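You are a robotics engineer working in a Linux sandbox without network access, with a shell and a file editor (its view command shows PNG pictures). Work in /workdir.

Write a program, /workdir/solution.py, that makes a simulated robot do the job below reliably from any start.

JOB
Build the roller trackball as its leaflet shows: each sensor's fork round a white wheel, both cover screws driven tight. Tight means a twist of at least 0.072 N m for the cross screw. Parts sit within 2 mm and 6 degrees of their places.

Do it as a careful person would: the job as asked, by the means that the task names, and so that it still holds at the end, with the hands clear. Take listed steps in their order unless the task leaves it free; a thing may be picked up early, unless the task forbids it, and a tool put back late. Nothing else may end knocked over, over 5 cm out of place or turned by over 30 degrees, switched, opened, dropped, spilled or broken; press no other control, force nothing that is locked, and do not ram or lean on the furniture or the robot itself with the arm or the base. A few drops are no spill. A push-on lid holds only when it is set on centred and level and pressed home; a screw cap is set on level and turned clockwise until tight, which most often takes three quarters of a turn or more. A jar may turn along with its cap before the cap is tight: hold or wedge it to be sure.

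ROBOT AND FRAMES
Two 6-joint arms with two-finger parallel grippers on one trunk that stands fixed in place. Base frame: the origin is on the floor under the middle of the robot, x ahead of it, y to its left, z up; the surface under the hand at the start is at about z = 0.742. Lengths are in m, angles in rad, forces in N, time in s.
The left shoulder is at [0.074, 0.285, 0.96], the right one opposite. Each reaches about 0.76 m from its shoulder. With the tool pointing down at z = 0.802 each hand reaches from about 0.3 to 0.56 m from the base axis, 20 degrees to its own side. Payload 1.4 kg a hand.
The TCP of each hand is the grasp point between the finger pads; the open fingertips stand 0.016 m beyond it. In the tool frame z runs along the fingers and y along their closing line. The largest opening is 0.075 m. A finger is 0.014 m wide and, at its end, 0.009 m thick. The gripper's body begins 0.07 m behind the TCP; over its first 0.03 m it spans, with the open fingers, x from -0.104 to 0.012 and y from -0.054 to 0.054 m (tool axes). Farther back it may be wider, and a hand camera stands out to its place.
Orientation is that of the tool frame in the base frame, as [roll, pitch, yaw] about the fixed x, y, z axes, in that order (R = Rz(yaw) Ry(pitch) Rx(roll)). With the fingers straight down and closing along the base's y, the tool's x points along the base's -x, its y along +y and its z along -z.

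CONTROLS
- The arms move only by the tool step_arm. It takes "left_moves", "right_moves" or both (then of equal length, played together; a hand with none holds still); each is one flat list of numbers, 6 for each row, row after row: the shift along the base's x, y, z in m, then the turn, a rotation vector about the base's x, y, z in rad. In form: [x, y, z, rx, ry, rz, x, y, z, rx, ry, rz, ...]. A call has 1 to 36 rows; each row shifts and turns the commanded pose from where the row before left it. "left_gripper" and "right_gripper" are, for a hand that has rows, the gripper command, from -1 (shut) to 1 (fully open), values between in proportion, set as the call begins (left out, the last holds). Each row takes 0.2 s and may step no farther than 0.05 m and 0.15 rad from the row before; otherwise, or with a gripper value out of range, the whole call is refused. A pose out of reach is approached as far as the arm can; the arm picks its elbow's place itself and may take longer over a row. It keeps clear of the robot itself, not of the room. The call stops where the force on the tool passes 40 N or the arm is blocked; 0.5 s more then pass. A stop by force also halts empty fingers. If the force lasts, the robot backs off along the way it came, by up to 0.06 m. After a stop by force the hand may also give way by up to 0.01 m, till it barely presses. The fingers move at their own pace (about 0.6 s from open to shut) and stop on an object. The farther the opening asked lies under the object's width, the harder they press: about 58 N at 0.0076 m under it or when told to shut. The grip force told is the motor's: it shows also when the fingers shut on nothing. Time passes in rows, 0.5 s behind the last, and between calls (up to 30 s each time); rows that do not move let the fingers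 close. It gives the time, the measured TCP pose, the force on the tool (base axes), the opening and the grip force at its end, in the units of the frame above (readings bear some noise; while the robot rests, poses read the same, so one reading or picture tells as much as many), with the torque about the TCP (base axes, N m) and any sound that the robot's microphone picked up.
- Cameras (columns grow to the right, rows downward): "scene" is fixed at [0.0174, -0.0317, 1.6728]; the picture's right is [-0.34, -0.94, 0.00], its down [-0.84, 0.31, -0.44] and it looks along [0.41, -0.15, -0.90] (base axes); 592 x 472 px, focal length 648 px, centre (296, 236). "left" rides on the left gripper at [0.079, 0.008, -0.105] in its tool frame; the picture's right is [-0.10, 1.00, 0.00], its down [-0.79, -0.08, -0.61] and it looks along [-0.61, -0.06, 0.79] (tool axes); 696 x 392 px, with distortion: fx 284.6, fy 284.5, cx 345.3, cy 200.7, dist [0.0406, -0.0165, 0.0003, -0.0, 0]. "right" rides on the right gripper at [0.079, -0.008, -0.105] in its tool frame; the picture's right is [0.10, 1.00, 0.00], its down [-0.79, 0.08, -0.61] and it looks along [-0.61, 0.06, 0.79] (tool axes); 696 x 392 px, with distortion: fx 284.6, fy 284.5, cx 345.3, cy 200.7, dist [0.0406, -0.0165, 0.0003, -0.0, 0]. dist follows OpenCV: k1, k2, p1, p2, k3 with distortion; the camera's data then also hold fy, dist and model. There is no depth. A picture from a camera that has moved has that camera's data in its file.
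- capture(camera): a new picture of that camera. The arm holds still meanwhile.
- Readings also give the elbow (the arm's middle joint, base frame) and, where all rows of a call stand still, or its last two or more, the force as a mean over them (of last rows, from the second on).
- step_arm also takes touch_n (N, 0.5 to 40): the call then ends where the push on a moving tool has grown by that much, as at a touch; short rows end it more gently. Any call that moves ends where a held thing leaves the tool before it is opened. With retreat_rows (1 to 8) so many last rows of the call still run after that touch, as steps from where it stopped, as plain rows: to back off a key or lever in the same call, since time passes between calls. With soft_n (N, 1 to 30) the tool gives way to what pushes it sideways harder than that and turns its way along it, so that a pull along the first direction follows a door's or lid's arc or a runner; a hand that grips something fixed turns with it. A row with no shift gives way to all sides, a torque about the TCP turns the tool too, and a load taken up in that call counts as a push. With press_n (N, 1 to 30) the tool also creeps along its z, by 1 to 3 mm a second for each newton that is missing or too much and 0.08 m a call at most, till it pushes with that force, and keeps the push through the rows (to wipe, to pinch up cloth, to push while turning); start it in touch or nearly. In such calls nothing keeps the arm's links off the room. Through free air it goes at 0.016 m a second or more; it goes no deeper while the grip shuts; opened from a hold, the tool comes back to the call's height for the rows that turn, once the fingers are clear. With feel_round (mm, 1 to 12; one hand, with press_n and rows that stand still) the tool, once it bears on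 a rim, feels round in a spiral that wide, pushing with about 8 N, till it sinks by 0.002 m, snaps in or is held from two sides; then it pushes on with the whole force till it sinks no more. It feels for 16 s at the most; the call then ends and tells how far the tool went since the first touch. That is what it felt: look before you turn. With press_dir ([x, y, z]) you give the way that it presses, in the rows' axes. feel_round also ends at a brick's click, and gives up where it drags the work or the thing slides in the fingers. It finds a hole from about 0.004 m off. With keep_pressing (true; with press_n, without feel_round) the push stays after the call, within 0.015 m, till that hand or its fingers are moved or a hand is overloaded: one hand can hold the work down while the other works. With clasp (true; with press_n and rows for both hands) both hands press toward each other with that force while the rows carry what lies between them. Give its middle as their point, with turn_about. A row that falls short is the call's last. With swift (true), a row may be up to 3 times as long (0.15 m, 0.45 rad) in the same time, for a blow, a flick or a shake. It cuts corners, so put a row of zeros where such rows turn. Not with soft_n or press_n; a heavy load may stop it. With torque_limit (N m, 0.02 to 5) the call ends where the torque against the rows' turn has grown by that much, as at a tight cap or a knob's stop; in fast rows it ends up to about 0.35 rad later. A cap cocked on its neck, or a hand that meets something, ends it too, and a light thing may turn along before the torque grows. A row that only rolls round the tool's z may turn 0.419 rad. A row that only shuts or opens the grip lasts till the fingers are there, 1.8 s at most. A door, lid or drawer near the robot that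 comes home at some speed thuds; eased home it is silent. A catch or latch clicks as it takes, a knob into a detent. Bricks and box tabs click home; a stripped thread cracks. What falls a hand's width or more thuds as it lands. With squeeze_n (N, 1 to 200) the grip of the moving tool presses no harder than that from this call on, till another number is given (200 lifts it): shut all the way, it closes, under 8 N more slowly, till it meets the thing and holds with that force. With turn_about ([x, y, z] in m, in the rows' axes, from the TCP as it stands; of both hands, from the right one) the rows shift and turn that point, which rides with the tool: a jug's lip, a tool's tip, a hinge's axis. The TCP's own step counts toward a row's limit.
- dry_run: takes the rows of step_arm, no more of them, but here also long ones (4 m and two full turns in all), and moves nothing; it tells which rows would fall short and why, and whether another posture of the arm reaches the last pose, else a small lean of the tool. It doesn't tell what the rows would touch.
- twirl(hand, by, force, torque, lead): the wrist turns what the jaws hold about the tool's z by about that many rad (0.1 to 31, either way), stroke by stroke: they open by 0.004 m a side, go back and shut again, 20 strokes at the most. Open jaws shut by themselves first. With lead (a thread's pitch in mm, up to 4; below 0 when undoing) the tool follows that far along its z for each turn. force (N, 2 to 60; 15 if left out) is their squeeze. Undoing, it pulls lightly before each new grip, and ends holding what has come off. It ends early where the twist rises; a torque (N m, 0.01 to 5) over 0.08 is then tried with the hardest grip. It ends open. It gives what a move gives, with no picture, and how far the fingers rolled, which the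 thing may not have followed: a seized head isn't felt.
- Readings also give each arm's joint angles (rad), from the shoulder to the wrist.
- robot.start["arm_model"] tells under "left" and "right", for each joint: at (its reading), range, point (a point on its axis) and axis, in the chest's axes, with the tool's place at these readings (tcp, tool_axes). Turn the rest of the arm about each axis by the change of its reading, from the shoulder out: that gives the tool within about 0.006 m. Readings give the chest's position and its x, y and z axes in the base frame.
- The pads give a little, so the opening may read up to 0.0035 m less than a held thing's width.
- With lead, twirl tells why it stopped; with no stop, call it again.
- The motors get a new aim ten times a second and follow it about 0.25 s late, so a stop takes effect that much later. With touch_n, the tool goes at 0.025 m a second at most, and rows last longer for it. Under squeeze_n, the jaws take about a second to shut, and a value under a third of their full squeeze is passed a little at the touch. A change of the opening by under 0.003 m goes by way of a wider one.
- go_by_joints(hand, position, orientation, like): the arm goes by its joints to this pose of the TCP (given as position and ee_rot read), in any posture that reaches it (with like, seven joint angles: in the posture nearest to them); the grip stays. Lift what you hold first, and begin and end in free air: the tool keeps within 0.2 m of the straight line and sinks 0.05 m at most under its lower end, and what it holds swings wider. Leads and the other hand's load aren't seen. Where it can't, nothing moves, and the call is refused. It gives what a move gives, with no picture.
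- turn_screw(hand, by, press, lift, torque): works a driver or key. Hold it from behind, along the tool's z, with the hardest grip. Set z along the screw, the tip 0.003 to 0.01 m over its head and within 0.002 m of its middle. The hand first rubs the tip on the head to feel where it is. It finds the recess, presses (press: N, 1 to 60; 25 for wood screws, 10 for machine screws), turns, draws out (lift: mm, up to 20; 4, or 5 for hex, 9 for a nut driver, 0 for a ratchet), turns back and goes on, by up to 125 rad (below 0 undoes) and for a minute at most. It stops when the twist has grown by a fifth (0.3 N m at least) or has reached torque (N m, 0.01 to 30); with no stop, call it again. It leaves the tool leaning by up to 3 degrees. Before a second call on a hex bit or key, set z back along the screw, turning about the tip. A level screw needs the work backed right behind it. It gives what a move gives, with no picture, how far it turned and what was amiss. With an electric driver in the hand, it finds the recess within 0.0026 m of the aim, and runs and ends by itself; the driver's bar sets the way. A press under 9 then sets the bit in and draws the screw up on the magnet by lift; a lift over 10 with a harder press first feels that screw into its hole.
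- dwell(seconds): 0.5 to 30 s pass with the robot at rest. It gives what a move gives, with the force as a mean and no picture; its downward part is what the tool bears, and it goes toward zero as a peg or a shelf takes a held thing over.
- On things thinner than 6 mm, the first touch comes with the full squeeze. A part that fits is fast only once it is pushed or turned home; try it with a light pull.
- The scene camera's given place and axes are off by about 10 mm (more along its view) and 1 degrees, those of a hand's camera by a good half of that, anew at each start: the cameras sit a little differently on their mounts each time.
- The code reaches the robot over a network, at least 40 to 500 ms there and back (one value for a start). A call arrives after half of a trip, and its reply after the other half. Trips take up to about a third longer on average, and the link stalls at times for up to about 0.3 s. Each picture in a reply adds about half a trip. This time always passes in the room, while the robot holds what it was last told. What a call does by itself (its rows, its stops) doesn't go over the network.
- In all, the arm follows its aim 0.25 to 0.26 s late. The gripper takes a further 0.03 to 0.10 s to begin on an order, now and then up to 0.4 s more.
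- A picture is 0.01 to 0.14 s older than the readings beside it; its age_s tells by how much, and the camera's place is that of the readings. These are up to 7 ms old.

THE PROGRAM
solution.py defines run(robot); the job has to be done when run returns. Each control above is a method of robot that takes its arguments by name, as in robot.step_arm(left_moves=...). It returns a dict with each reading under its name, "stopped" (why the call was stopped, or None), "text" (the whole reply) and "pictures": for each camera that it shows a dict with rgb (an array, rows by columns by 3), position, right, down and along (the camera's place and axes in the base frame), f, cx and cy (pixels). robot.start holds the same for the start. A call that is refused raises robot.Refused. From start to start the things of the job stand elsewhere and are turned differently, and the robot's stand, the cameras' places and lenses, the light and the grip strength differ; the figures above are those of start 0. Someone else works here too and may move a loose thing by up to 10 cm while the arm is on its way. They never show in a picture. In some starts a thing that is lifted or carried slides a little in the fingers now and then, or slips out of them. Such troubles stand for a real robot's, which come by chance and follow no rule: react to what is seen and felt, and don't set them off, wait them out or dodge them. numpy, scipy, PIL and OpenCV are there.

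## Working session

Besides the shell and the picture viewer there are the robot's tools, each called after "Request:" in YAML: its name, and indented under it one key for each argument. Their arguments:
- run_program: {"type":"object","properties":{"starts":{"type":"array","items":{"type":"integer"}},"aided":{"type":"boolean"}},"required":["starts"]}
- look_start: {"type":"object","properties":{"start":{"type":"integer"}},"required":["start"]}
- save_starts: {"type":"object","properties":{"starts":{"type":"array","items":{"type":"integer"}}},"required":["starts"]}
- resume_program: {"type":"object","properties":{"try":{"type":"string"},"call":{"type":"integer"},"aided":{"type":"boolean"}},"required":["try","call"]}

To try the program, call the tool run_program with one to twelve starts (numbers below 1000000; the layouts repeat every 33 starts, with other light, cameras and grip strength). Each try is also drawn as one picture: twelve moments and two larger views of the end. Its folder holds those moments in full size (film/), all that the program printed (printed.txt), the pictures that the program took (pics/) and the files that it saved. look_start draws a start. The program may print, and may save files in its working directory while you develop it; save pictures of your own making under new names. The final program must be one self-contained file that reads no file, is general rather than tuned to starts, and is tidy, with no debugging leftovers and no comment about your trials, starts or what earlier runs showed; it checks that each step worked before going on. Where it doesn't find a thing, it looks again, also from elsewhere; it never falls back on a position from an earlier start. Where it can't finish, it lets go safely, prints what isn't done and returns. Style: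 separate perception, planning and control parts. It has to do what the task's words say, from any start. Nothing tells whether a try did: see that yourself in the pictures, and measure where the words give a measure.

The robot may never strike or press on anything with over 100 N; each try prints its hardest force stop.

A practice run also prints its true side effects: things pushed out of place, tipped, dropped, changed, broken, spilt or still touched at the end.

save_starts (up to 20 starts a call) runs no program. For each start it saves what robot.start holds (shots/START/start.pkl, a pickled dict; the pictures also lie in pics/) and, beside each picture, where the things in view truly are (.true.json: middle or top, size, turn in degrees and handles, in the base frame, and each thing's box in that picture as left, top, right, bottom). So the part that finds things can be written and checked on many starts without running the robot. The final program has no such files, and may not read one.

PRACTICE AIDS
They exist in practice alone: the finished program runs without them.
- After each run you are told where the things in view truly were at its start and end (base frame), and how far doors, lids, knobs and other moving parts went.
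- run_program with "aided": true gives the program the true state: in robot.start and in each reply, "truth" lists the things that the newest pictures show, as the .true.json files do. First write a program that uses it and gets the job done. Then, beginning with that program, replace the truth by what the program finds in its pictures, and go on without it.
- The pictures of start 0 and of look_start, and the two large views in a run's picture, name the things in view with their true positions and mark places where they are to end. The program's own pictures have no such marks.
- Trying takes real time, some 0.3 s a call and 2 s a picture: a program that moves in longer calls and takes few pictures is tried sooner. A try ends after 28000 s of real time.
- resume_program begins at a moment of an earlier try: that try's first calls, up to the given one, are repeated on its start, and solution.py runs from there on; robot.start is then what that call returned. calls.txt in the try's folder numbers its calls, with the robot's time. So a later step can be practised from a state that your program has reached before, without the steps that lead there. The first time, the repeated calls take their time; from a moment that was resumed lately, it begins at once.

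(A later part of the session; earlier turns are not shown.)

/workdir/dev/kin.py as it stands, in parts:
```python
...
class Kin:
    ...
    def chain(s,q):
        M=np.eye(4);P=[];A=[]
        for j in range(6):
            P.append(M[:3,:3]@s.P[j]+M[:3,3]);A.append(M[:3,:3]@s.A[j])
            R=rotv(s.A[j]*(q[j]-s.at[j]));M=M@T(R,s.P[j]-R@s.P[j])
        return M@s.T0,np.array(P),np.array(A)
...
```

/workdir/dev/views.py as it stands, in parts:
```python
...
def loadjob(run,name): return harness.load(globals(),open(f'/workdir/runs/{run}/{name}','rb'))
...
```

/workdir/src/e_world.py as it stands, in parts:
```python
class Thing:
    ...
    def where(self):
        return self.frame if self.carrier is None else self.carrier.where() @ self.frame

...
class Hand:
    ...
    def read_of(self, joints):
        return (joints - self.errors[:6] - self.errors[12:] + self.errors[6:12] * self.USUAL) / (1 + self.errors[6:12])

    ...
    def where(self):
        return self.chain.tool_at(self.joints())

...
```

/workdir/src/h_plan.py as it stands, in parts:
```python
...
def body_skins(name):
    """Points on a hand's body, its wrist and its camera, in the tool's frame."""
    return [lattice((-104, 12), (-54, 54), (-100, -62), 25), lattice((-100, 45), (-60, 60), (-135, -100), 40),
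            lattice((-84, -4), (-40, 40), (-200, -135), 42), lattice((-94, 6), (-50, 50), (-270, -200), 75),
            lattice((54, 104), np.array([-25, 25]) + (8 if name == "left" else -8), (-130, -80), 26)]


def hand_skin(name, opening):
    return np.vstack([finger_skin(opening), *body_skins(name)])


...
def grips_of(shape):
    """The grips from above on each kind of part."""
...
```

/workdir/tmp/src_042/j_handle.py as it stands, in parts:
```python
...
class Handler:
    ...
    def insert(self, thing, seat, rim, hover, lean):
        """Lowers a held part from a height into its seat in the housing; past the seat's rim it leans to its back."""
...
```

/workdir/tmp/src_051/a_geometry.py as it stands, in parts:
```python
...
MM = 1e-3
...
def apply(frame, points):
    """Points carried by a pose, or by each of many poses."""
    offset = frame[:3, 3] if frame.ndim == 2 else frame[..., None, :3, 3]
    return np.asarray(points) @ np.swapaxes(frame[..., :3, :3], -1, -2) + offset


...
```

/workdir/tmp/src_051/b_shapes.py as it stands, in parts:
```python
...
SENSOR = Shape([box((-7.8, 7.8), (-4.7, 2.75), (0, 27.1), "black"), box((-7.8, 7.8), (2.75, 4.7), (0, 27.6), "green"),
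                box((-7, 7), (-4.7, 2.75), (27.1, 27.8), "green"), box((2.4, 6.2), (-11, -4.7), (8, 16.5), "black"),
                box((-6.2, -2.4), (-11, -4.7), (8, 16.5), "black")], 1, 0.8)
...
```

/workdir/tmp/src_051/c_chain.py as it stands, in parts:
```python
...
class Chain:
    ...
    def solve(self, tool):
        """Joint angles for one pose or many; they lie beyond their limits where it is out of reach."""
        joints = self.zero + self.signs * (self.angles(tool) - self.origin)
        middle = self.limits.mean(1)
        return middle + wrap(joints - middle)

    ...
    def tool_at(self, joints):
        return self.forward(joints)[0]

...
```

```bash
cd /workdir; cat tmp/r282.txt; grep -E "SURVEY|^!!|^==|obs housing" runs/r051_start282/trace.txt | sed -n '/^!!/,$p' | cut -c1-150 | head -24; grep -n "def body_skins" -B1 -A14 src/*.py; cat > tmp/t125.py <<'P'
import sys,glob;sys.path.insert(0,'/workdir/dev')
from views import *
run='r051_start296';job=loadjob(run,glob.glob(f'/workdir/runs/{run}/ck_5*')[0].split('/')[-1]);h=job.world.hands['right'];H=job.things['housing'].where();S=job.things['sensor 2']
for gg in grips_of(SENSOR):
    T=H@S.seat@gg.frame
    if not gg.play and abs(T[0,0])>.8 and T[2,2]<-.9 and gg.cost<.1:
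        T=h.chain.tool_at(h.read_of(h.chain.solve(T)));out=[]
        for P in (np.vstack(body_skins('right'))[::2],np.vstack(body_skins('right')),hand_skin('right',15)):
            P=apply(T,P);d=np.maximum(P[:,0]-.162,P[:,2]-.858);out+=[round(d.min()/MM),(P[d.argmin()]/MM).round()]
        print(T[:3,2].round(2),T[:3,0].round(2),*out)
P
python tmp/t125.py; pgrep -af "replay|mock" | head
```

```text
#85 place the housing: the housing is not where it was expected
#125 place the housing: cannot find the housing
end at /workdir/runs/051_start282/pics/130_left.png wanted right
!! #85 place the housing: the housing is not where it was expected
  #95 obs housing FAIL 0.40 n133 [10.7 0.8 3.2 0.1 -1.0 0.1]
  #98 obs housing FAIL 0.29 n501 [12.4 -0.1 2.5 0.1 -1.0 -0.1]
  #101 obs housing FAIL 0.12 n226 [3.3 -1.7 -0.4 -0.1 -0.2 -1.3]
  #105 obs housing FAIL 0.34 n256 [11.3 -5.1 2.0 -0.0 -0.8 -0.3]
  #108 obs housing FAIL 0.28 n448 [9.3 -3.0 1.1 0.1 -0.5 0.8]
  #111 obs housing FAIL 0.27 n473 [9.9 -5.6 0.8 -0.1 -0.4 -0.8]
  #119 obs housing FAIL 0.46 n837 [10.5 -6.1 7.7 -0.7 -1.3 0.9]
  #122 obs housing FAIL 0.20 n315 [9.1 -3.0 3.7 -0.2 -0.8 -0.3]
  #125 obs housing FAIL 0.00 n0 [0.0 0.0 0.0 0.0 0.0 0.0]
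  #95 obs housing FAIL 0.37 n117 [9.7 -1.0 2.3 0.0 -0.9 0.6]
  #98 obs housing FAIL 0.29 n515 [11.1 -1.0 2.7 0.1 -1.1 0.0]
  #101 obs housing FAIL 0.25 n458 [10.4 0.9 3.2 0.2 -1.1 -0.9]
  #105 obs housing FAIL 0.35 n263 [11.4 -4.7 2.4 0.0 -0.9 -0.0]
  #108 obs housing FAIL 0.30 n477 [10.4 -4.1 1.2 -0.1 -0.7 0.6]
  #111 obs housing FAIL 0.27 n466 [9.5 -4.2 1.9 -0.0 -0.6 -0.9]
  #119 obs housing FAIL 0.31 n553 [7.6 -3.3 5.6 -0.4 -0.9 -0.6]
  #122 obs housing FAIL 0.32 n504 [8.1 -3.9 5.2 -0.4 -1.0 -0.5]
  #125 obs housing FAIL 0.00 n0 [0.0 0.0 0.0 0.0 0.0 0.0]
SURVEY housing lost cover [368.9 -171.4 741.7 0.1 0.1 96.9] rest [531.4 27.0 742.2 -0.1 0.1 -86.6] screwdriver [351.2 125.4 754.0 0.3 3.7 -8.7]
!! #125 place the housing: cannot find the housing
src/h_plan.py-34-@functools.lru_cache(maxsize=None)
src/h_plan.py:35:def body_skins(name):
src/h_plan.py-36-    """Points on a hand's body, its wrist and its camera, in the tool's frame."""
src/h_plan.py-37-    return [lattice((-104, 12), (-54, 54), (-100, -62), 25), lattice((-100, 45), (-60, 60), (-135, -100), 40),
src/h_plan.py-38-            lattice((-84, -4), (-40, 40), (-200, -135), 42), lattice((-94, 6), (-50, 50), (-270, -200), 75),
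src/h_plan.py-39-            lattice((54, 104), np.array([-25, 25]) + (8 if name == "left" else -8), (-130, -80), 26)]
src/h_plan.py-40-
src/h_plan.py-41-
src/h_plan.py-42-def hand_skin(name, opening):
src/h_plan.py-43-    return np.vstack([finger_skin(opening), *body_skins(name)])
src/h_plan.py-44-
src/h_plan.py-45-
src/h_plan.py-46-@functools.lru_cache(maxsize=None)
src/h_plan.py-47-def hand_solid(name, opening):
src/h_plan.py-48-    return Shape([(points / MM, "finger") for points in (finger_skin(opening), *body_skins(name))], 100)
src/h_plan.py-49-
[ 0.29 -0.1  -0.95] [ 0.86 -0.4   0.31] -14 [135. -58. 844.] -22 [140. -52. 825.] -22 [140. -52. 825.]
[ 0.14 -0.03 -0.99] [ 0.9  -0.41  0.14] 7 [149. -64. 865.] -11 [151. -58. 846.] -11 [151. -58. 846.]
[-0.01  0.05 -1.  ] [ 0.91 -0.41 -0.03] 23 [185. -73. 845.] 2 [164. -63. 845.] 2 [164. -63. 845.]
[-0.16  0.12 -0.98] [ 0.9  -0.39 -0.19] 37 [199. -79. 858.] 16 [178. -70. 863.] 16 [178. -70. 863.]
[-0.31  0.19 -0.93] [ 0.86 -0.37 -0.36] 52 [214. -86. 869.] 32 [194. -78. 877.] 32 [194. -78. 877.]
[-0.3   0.19 -0.94] [-0.86  0.37  0.35] 45 [207. -63. 896.] 45 [207. -63. 896.] 45 [207. -63. 896.]
[-0.15  0.12 -0.98] [-0.9   0.4   0.18] 26 [188. -54. 882.] 26 [188. -54. 882.] 26 [188. -54. 882.]
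[ 0.01  0.05 -1.  ] [-0.91  0.41  0.01] 10 [172. -46. 865.] 10 [172. -46. 865.] 10 [172. -46. 865.]
[ 0.16 -0.02 -0.99] [-0.9   0.41 -0.15] -3 [159. -39. 846.] -3 [159. -39. 846.] -3 [159. -39. 846.]
[ 0.31 -0.1  -0.95] [-0.86  0.4  -0.32] -14 [148. -33. 825.] -14 [148. -33. 825.] -14 [148. -33. 825.]
```

```bash
cd /workdir && wc -l src/*.py && cat src/h_plan.py
```

```text
   216 src/a_geometry.py
   144 src/b_shapes.py
    87 src/c_chain.py
   184 src/d_match.py
   291 src/e_world.py
   196 src/f_search.py
   226 src/g_survey.py
   414 src/h_plan.py
   232 src/i_arm.py
   468 src/j_handle.py
   288 src/k_job.py
  2746 total
# ======================================================================================
# Planning
# ======================================================================================

class Trouble(Exception):
    """A step cannot go on as planned."""


class Barred(Trouble):
    """A move has been given up before it began."""


def tool_down(x, y, z, yaw=0.0, pitch=0.0):
    """A tool's pose with the fingers down; a pitch (degrees) swings them away from the camera's side."""
    return flat(x, y, yaw * DEG, z) @ turn(y=np.pi - pitch * DEG)


def lattice(xs, ys, zs, spacing):
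    """Points on the faces of a box, no farther apart than a spacing (all in mm), the face at its greatest z first."""
    axes = [np.linspace(high, low, int(abs(high - low) / spacing) + 2) for low, high in (zs, ys, xs)]
    points = np.array(list(itertools.product(*axes)))[:, ::-1]
    return points[((points == points.min(0)) | (points == points.max(0))).any(1)] * MM


@functools.lru_cache(maxsize=None)
def finger_skin(opening):
    """Points on the solid of the fingers, which is stepped and stouter than they look, at an opening in mm."""
    steps = [((-7, 6.5), 9.4, (8, 16), 3.5), ((-35, 6), 9.4, (4, 8), 3.5), ((-35, 6), 9.4, (-12, -4), 8),
             ((-55, 6), 18.2, (-20, -12.5), 7), ((-92, 6), 24.4, (-56, -33), 13)]
    return np.vstack([lattice(xs, (way * opening / 2, way * (opening / 2 + thickness)), zs, spacing)
                      for xs, thickness, zs, spacing in steps for way in (1, -1)])


@functools.lru_cache(maxsize=None)
def body_skins(name):
    """Points on a hand's body, its wrist and its camera, in the tool's frame."""
    return [lattice((-104, 12), (-54, 54), (-100, -62), 25), lattice((-100, 45), (-60, 60), (-135, -100), 40),
            lattice((-84, -4), (-40, 40), (-200, -135), 42), lattice((-94, 6), (-50, 50), (-270, -200), 75),
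            lattice((54, 104), np.array([-25, 25]) + (8 if name == "left" else -8), (-130, -80), 26)]


def hand_skin(name, opening):
    return np.vstack([finger_skin(opening), *body_skins(name)])


@functools.lru_cache(maxsize=None)
def hand_solid(name, opening):
    return Shape([(points / MM, "finger") for points in (finger_skin(opening), *body_skins(name))], 100)


@functools.lru_cache(maxsize=None)
def hand_hull(name):
    """The outermost points of a hand whose jaws are nearly shut."""
    return hand_skin(name, 10)[ConvexHull(hand_skin(name, 10)).vertices]


class Grip:
    """A way to hold a thing: the tool's pose in its frame, and its width between the pads.

    A grip with play only serves to shift a thing, which may be that much wider and may turn in the jaws.
    One that falls short has to let go of a part that much above its seat.
    """

    def __init__(self, frame, width, opening, cost=0.0, play=0.0, short=0.0):
        self.frame, self.width, self.opening, self.cost, self.play, self.short = frame, width, opening, cost, play, short

    def over_table(self, place):
        """For a thing at a place: this grip, or if it has play, one that is raised a little to keep the fingers off the table."""
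        lift = TABLE + 1.2 * MM - apply(place @ self.frame, finger_skin(round(self.opening / MM)))[:, 2].min()
        if not (self.play and 0.5 * MM < lift < 7 * MM):
            return self
        return Grip(inverse(place) @ shift(z=lift) @ place @ self.frame, self.width, self.opening, self.cost + lift / (3 * MM), self.play)


def pinch(point, depth, yaw, pitch, tilt=0.0):
    """The tool's pose that pinches a point (mm), with the fingertips reaching a depth below it."""
    along = 15 - (depth - 5 * abs(np.sin(pitch * DEG))) / np.cos(pitch * DEG)
    return spot(*point, yaw) @ turn(x=tilt * DEG) @ turn(y=np.pi - pitch * DEG) @ spot(1, 0, -along)


def scoop(lying, point, yaw, pitch):
    """The tool's pose that pinches a point (mm) of a thing that has fallen over; at no yaw, a pitch leans the hand toward its top."""
    place = apply(lying, np.multiply(point, MM))
    tool = flat(*place[:2], np.arctan2(-lying[1, 2], -lying[0, 2]) + yaw * DEG, 0) @ turn(y=np.pi - pitch * DEG) @ spot(-2.5, 0, -13.5)
    return inverse(lying) @ shift(z=1.2 * MM - apply(tool, finger_skin(10))[:, 2].min()) @ tool


@functools.lru_cache(maxsize=None)
def grips_of(shape):
    """The grips from above on each kind of part."""
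    pitches, round_about = (-10, 0, 10, 20, 30, 40), range(0, 360, 15)
    if shape in (ENCODER, IDLER):
        grips = [(pinch((0, 0, 0), 4.5, yaw, pitch, tilt), 11.6, 7, abs(tilt) / 40)
                 for yaw in (0, 180) for pitch in pitches for tilt in (-24, -12, 0, 12, 24)]
    elif shape is SENSOR:
        grips = [(pinch((0, 0, 27.9 - reach / 2), reach / 2, yaw, pitch), 16 if yaw % 180 else 9.6, 7, (11 - reach) / 5)
                 for yaw in range(0, 360, 90) for pitch in (-30, -20, *pitches) for reach in (7.5, 11)]
        grips += [(pinch((0, 0, 23.5), 4.4, yaw, pitch), 9.6, 16, 6, 9)
                  for yaw in np.arange(0, 360, 22.5) if yaw % 90 for pitch in range(-20, 50, 15)]
        for lying, _ in RESTINGS[shape][1:]:
            grips += [(scoop(lying, (0, 0, 26), 0, 40), 9.6 if abs(lying[2, 0]) > 0.5 else 16, 10, 0, 2)]
            grips += [(scoop(lying, (0, -3.15, 13.5), yaw, pitch), 28 if yaw % 180 else 16, 10, 0, 2)
                      for yaw in range(0, 360, 90) for pitch in (-12, 5, 25)]
    elif shape is BALL:
        grips = [(pinch((0, 0, 0), 8, yaw, pitch), 50.4, 12, 0) for yaw in round_about for pitch in pitches]
    elif shape is COVER:
        grips = [(pinch((0, 0, 28.2), 3.0, yaw, pitch), 57.8, 10, 1 - np.cos(4 * yaw * DEG))
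                 for yaw in round_about for pitch in pitches[:-1]]
    elif shape is SCREW:
        grips = [(pinch((0, 0, -2), 4, yaw, pitch), 9, 8, 0) for yaw in round_about for pitch in pitches]
        grips += [(scoop(RESTINGS[shape][0][0], (0, 0, -2), 0, 40), 9, 8, 0, 0, 7.5)]
        grips += [(scoop(RESTINGS[shape][0][0], (0, 0, -2), yaw, pitch), 9, 8, 0, 1) for yaw in (0, 180) for pitch in (-12, 5, 25)]
    elif shape is DRIVER:
        grips = [(pinch((-18, 0, 0), 7, 0, pitch), 26.5, 16, 0) for pitch in (-22, -15, -8, 0)]
        grips += [(pinch((along, 0, 0), depth, yaw, pitch, tilt), width, 10, 3 + abs(along + 30) / 20, 1)
< truncated lines 177-273 >
..., thing), hand, grip)
                 for hand in (self.world.hands[name] for name in hands)
                 for cost, tool, grip in zip(self.ease(hand, tools), tools, grips) if cost < 12]
        return [taking for taking in found if np.isfinite(taking[0])]

    def transfer(self, thing, seats, extra=0.0, lift=HOVER, hands=HANDS, exact=True):
        """The best (cost, hand, grip, seat's index) for bringing a thing to one of some seats."""
        seats = np.array(seats)
        options = [(cost, hand, grip, index) for taking, hand, grip in self.takings(thing, hands, exact)
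                   for index, cost in enumerate(taking + extra + self.ease(hand, seats @ grip.frame, lift)) if cost < np.inf]
        best = (np.inf, None, None, None)
        for cost, hand, grip, index in sorted(options, key=lambda option: option[0])[:400]:
            if cost < best[0] - 0.3:
                cost += self.room_cost(hand, seats[index] @ grip.frame, grip, thing, rise=grip.short * exact)
                best = min(best, (cost, hand, grip, index), key=lambda option: option[0])
        return best

    def neighbours(self, thing):
        return [other for other in self.world.present() if other.carrier is None and other is not thing]

    def overlaps(self, thing, poses, others, lying=np.eye(4)):
        """For level poses of a thing that lies in some way: whether it would leave bare table or take the room of other things."""
        taken = ~self.survey.bare | (self.survey.heights > 0) if others is None else footprint(others, self.BERTHS.get(others.shape, 0))
        corners, margin = apply(lying, thing.shape.corners), self.BERTHS.get(thing.shape, 0) + 5 * MM
        low, high = corners.min(0) - margin, corners.max(0) + margin
        base = np.array([(x, y, 0) for x in np.linspace(low[0], high[0], 17) for y in np.linspace(low[1], high[1], 17)])
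        return taken[CHART.cells(apply(poses, base))].any(1)

    def free_poses(self, thing, others, lying=np.eye(4), places=PLACES, yaws=np.arange(0, 360, 30) * DEG):
        """The poses, of some places and yaws, at which a thing would lie on bare table and clear of some others."""
        poses = np.array([flat(*place, yaw) for place in places for yaw in yaws])
        for other in [None, *others]:
            poses = poses[~self.overlaps(thing, poses, other, lying)]
        return poses @ lying

    def landings(self, thing, others, lying, takers):
        """Free poses for a thing that lies in some way, and the least cost of going on from each by one of some (cost, hand, grip)."""
        poses = self.free_poses(thing, others, lying)
        costs = np.array([cost + self.ease(hand, poses @ grip.frame) for cost, hand, grip in takers] + [np.full(len(poses), np.inf)])
        onward = costs.min(0) + 2 * np.linalg.norm(poses[:, :2, 3] - thing.where()[:2, 3], axis=1)
        for index in np.flatnonzero(np.isfinite(onward)):
            _, hand, grip = takers[costs[:, index].argmin()]
            onward[index] += self.room_cost(hand, poses[index] @ grip.frame, grip, thing)
        return poses, onward

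    def relay(self, thing, seats, reserved=()):
        """Where to set a part down so that it can be taken anew by a grip that suits one of some seats, and the cost from there on."""
        others, usual, present = [*self.neighbours(thing), *reserved], RESTINGS[thing.shape][0][0], resting_of(thing)
        pairs, takers = list(itertools.product(self.world.hands.values(), grips_of(thing.shape))), []
        for hand, grip in pairs:
            costs = grip.cost + self.ease(hand, seats @ grip.frame)
            for index in np.argsort(costs)[:6] if not grip.play else ():
                if costs[index] < 8:
                    room = 0 if reserved else self.room_cost(hand, seats[index] @ grip.frame, grip, thing, rise=grip.short)
                    takers.append((costs[index] + room, hand, grip))
        poses, onward = self.landings(thing, others, usual, sorted(takers, key=lambda taker: taker[0])[:150 if thing.shape is SCREW else 40])
        if present is not usual:
            # The hand cannot quite stand up what has fallen over: it sets it down leaning, or first turns it where it can.
            leans = [resting(thing.shape, turn(x * DEG, y * DEG)) for x, y in ((12, 0), (-12, 0), (0, 12), (0, -12))]
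            turned, further = self.landings(thing, others, present, [(25, hand, grip) for hand, grip in pairs if grip.play and grip.frame[2, 2] < -0.6])
            poses = np.concatenate([poses @ inverse(usual) @ lean for lean in leans] + [turned])
            onward = np.r_[np.tile(onward, len(leans)), further]
        if not np.isfinite(onward).any():
            raise Trouble(f"no place to regrip the {thing.name}")
        return poses[np.isfinite(onward)], onward[np.isfinite(onward)]

    def fitting_costs(self, thing, seat, fitted, moves):
        """The cost of bringing a part to its seat among fitted ones, for each of some moves of the housing."""
        costs = np.full(len(moves), np.inf)
        takings = sorted(self.takings(thing), key=lambda taking: taking[0])
        for name in HANDS:
            hand, options = self.world.hands[name], []
            for cost, _, grip in [taking for taking in takings if taking[1] is hand][:16]:
                for symmetry in symmetries_of(thing.shape):
                    tool = seat @ symmetry @ grip.frame
                    options.append((cost + self.room_cost(hand, tool, grip, thing, fitted), tool))
            for cost, tool in sorted(options, key=lambda option: option[0])[:30]:
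                open_to_gain = cost < costs
                costs[open_to_gain] = np.minimum(costs[open_to_gain], cost + self.ease(hand, moves[open_to_gain] @ tool))
        return costs

    def stations(self, housing, groups):
        """Poses for the housing, its own first; what the job costs at each; and what stands in the way there.

        Groups are (parts, seats).
        """
        here, others = housing.where(), self.neighbours(housing)
        places = [here[:2, 3], *itertools.product(np.arange(0.27, 0.42, 0.02), np.arange(-0.3, 0.0, 0.02))]
        poses = np.array([here @ turn(z=k * np.pi / 2) for k in range(4)] + list(self.free_poses(
            housing, [other for other in others if other.shape not in (SENSOR, COVER)], np.eye(4), places, yaw_of(here) + np.arange(0, 360, 15) * DEG)))
        crowded = np.array([self.overlaps(housing, poses, other) for other in others])
        crowded[[other.shape is not DRIVER for other in others], :4] = False
        costs = (np.maximum(self.screw_reach(poses) - self.SCREW_REACH, 0) / 0.016) ** 2 \
            + (np.maximum(0.31 - poses[:, 0, 3], 0) / 0.022) ** 2 + [8 if other.shape is SENSOR else 12 for other in others] @ crowded
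        kept = np.r_[0, 1 + np.argsort(costs[1:])[:500]]
        poses, costs = poses[kept], costs[kept]
        obstacles = [[other for other, flag in zip(others, flags) if flag and other.shape is not DRIVER] for flags in crowded.T[kept]]
        fitted, moves = [], poses @ inverse(here)
        for parts, seats in groups:
            fitted += [Thing("fitted", parts[0].shape, seat, housing) for seat in seats]
            table = [[np.minimum(self.fitting_costs(part, here @ seat, [other for other in fitted if other.frame is not seat], moves),
                                 8 if part.shape is SENSOR else 50) for seat in seats] for part in parts]
            costs += np.min([sum(row[index] for row, index in zip(table, order))
                             for order in itertools.permutations(range(len(seats)), len(parts))], 0)
        return poses, costs, obstacles

    def screw_reach(self, poses):
        """How far the farther screw is from the right arm's base, for poses of the housing."""
        holes = apply(poses, np.c_[SCREW_HOLES, (0, 0)] * MM)
        return np.linalg.norm((holes - self.world.hands["right"].chain.base)[..., :2], axis=-1).max(-1)

    def vantages(self, place):
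        """Hands and their poses, the best first, for close looks at a place from different sides."""
        sights = [(x, z, yaw, pitch) for x in (0, 35, 70) for z in (60, 95, 130) for yaw in range(0, 360, 30)
                  for pitch in (-10, 10, 30)]
        tools = np.array([tool_down(*place, yaw, pitch) @ spot(-x, 0, -z) for x, z, yaw, pitch in sights])
        options = [(cost + z / 25 + x / 70 + 0.5 * (hand.name == "left"), hand, tool) for hand in self.world.hands.values()
                   for cost, tool, (x, z, _, _) in zip(self.ease(hand, tools, 0), tools, sights) if cost < np.inf]
        taken = []
        for _, hand, tool in sorted(options, key=lambda option: option[0]):
            sight = unit((tool @ hand.mount)[:3, 3] - place)
            past_stand = place[0] + sight[0] / sight[2] * (0.87 - place[2]) > min(0.175, place[0])
            if past_stand and all(sight @ other < np.cos(25 * DEG) for other in taken) \
                    and self.clearance(apply(tool, hand_skin(hand.name, 75))) > 0.9 * self.ROOM:
                taken.append(sight)
                yield hand, tool

    def side_views(self, thing, tip, drop):
        """Poses, the best first, from which the free hand sees the tip of a held thing and the housing under it."""
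        holder, hand, housing = thing.carrier, self.world.other(thing.carrier), self.world.things["housing"]
        target = apply(holder.where(), tip)
        marks = apply(thing.where(), thing.shape.points)
        marks = marks[np.linalg.norm(marks - target, axis=1) < 0.06]
        marks = marks[::1 + len(marks) // 60]
        eyes = np.array([target + rotation((0, 0, bearing * DEG)) @ rotation((0, -rise * DEG, 0)) @ [distance, 0, 0]
                         for bearing in range(0, 360, 20) for rise in (27, 36, 46, 56) for distance in (0.16, 0.19, 0.225, 0.27)])
        across = np.linalg.norm(np.cross(unit(eyes - target), unit(apply(holder.where(), holder.mount[:3, 3]) - target)), axis=1)
        clear = np.array([np.mean(holder.shape().cast(eye, unit(points - eye))[0] > np.linalg.norm(points - eye, axis=1))
                          for points in [apply(inverse(holder.where()), marks)] for eye in apply(inverse(holder.where()), eyes)])
        blur = np.linalg.norm(eyes - target, axis=1) / 0.04 / np.maximum(across * clear, 0.01)
        turns = np.array([(turn(z=yaw * DEG) @ turn(x=tilt * DEG) @ tool_down(0, 0, 0, 0, pitch) @ hand.mount)[:3, :3]
                          for yaw in range(0, 360, 20) for pitch in (-15, 5, 25) for tilt in (-25, 0, 25)])
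        aims = np.einsum("tij,ei->etj", turns, unit(target - eyes))
        eye, way = np.nonzero((aims[..., 2] > 0.72) & (blur[:, None] < 25))
        cameras = np.tile(np.eye(4), (len(eye), 1, 1))
        cameras[:, :3, :3], cameras[:, :3, 3] = turns[way], eyes[eye]
        tools, view = cameras @ inverse(hand.mount), View(hand, hand.first_picture)
        costs = blur[eye] + self.reach_cost(hand, hand.chain.solve(tools))
        for points, weight in ((marks, 20), (apply(housing.where(), housing.shape.points[::40]), 6)):
            costs += weight * (1 - view.takes_in((points - eyes[eye, None]) @ turns[way]).mean(1))
        wrists = apply(tools, hand.chain.wrist[None])[:, 0]
        apart = wrists - apply(holder.where(), holder.chain.wrist)
        costs += (np.maximum(0.22 - np.linalg.norm(apart[:, :2], axis=1), 0) / 0.02) ** 2
        costs[apart[:, 1] / hand.chain.base[1] < 0.25] = np.inf
        for index in np.argsort(costs)[:min(1500, np.sum(costs < 35))]:
            cloud = apply(tools[index], hand_skin(hand.name, 75))
            if costs[index] < np.inf and self.clearance(cloud) > 0.9 * self.ROOM \
                    and self.distance_from(holder, np.vstack([cloud, cloud + drop * UP])) > 0.9 * self.ROOM:
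                costs[np.linalg.norm(wrists - wrists[index], axis=1) < 0.03] = np.inf
                yield tools[index]

    def lifted(self, hand, joints, height):
        """Joint angles that raise the tool, drawing it in toward the shoulder where the reach needs it."""
        tool = hand.chain.tool_at(joints)
        inward = unit((hand.chain.base - tool[:3, 3]) * [1, 1, 0])
        ways = [(1, 0), (1, 0.4), (1, 0.8), (1, 1.4), (0.5, 0.7), (0.5, 1.4), (0.2, 0.6), (0, 0)]
        tries = hand.chain.solve(np.array([pose(height * (up * UP + share * inward)) @ tool for up, share in ways]))
        return tries[(np.minimum(self.reach_cost(hand, tries), 50) + [0, 0.5, 1, 1.5, 4, 5, 8, 12]
                      + 100 * (hand.chain.leeway(hand.read_of(tries)) < 0)).argmin()]

    def driving(self, hand, tip, place):
        """The tool's pose, at the start of half a turn, that has a held driver's tip at a place and the wrist over it."""
        outward, axis = unit((place - hand.chain.base) * [1, 1, 0]), unit(tip - hand.chain.wrist)
        upright = tool_down(0, 0, 0, np.arctan2(outward[1], outward[0]) / DEG + 90) \
            @ turn(*np.cross(axis, UP) / np.sinc(np.arccos(axis[2]) / np.pi))
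        tools = np.array([pose(place) @ turn(*np.cross(outward, UP) * lean * DEG) @ upright @ pose(-tip) for lean in np.arange(0, 4, 0.5)])
        leeway = hand.chain.leeway(hand.read_of(hand.chain.solve(tools)))
        return tools[np.minimum(leeway, 0.06).argmax()]

    def ways(self, hand, goal):
        """Lists of joint angles to pass through, the best first, from where a hand is to a goal and clear of everything."""
        if hand.chain.leeway(hand.read_of(goal)) < -0.02:
            return []
        start, opening = hand.joints(), round(hand.opening / MM)
        cloud = [hand_skin(hand.name, opening)[::2]]
        cloud += [apply(thing.frame, thing.shape.points[::1 + len(thing.shape.points) // 150])
                  for thing in self.world.present() if thing.carrier is hand]
        home = hand.chain.solve(pose(hand.chain.base) @ turn(z=(start[0] + goal[0]) / 2) @ tool_down(0.29, 0, 0.93))
        home[5] = (start[5] + goal[5]) / 2
        found = []
        for height, detour in itertools.chain(itertools.product((0, 0.03, 0.06, 0.1), [[]]), [(0.04, [home])]):
            stations = [start, self.lifted(hand, start, height), *detour, self.lifted(hand, goal, height), goal] \
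                if height else [start, goal]
            path = np.vstack([np.linspace(a, b, 3 + int(np.abs(b - a).max() / 0.06)) for a, b in zip(stations, stations[1:])])
            swept = apply(hand.chain.tool_at(path), np.vstack(cloud))
            room = np.minimum(self.clearance(swept), self.distance_from(self.world.other(hand), swept))
            allowed = min(room[0], room[-1], self.ROOM)
            if room.min() > min(allowed, 2 * MM) - MM:
                found.append((20 * height + len(detour) + np.maximum(allowed - room, 0).max() / (2 * MM)
                              + 3 * np.isinf(self.reach_cost(hand, path[2:-1])).any(), stations[1:]))
        return [stations for _, stations in sorted(found, key=lambda way: way[0])]
```

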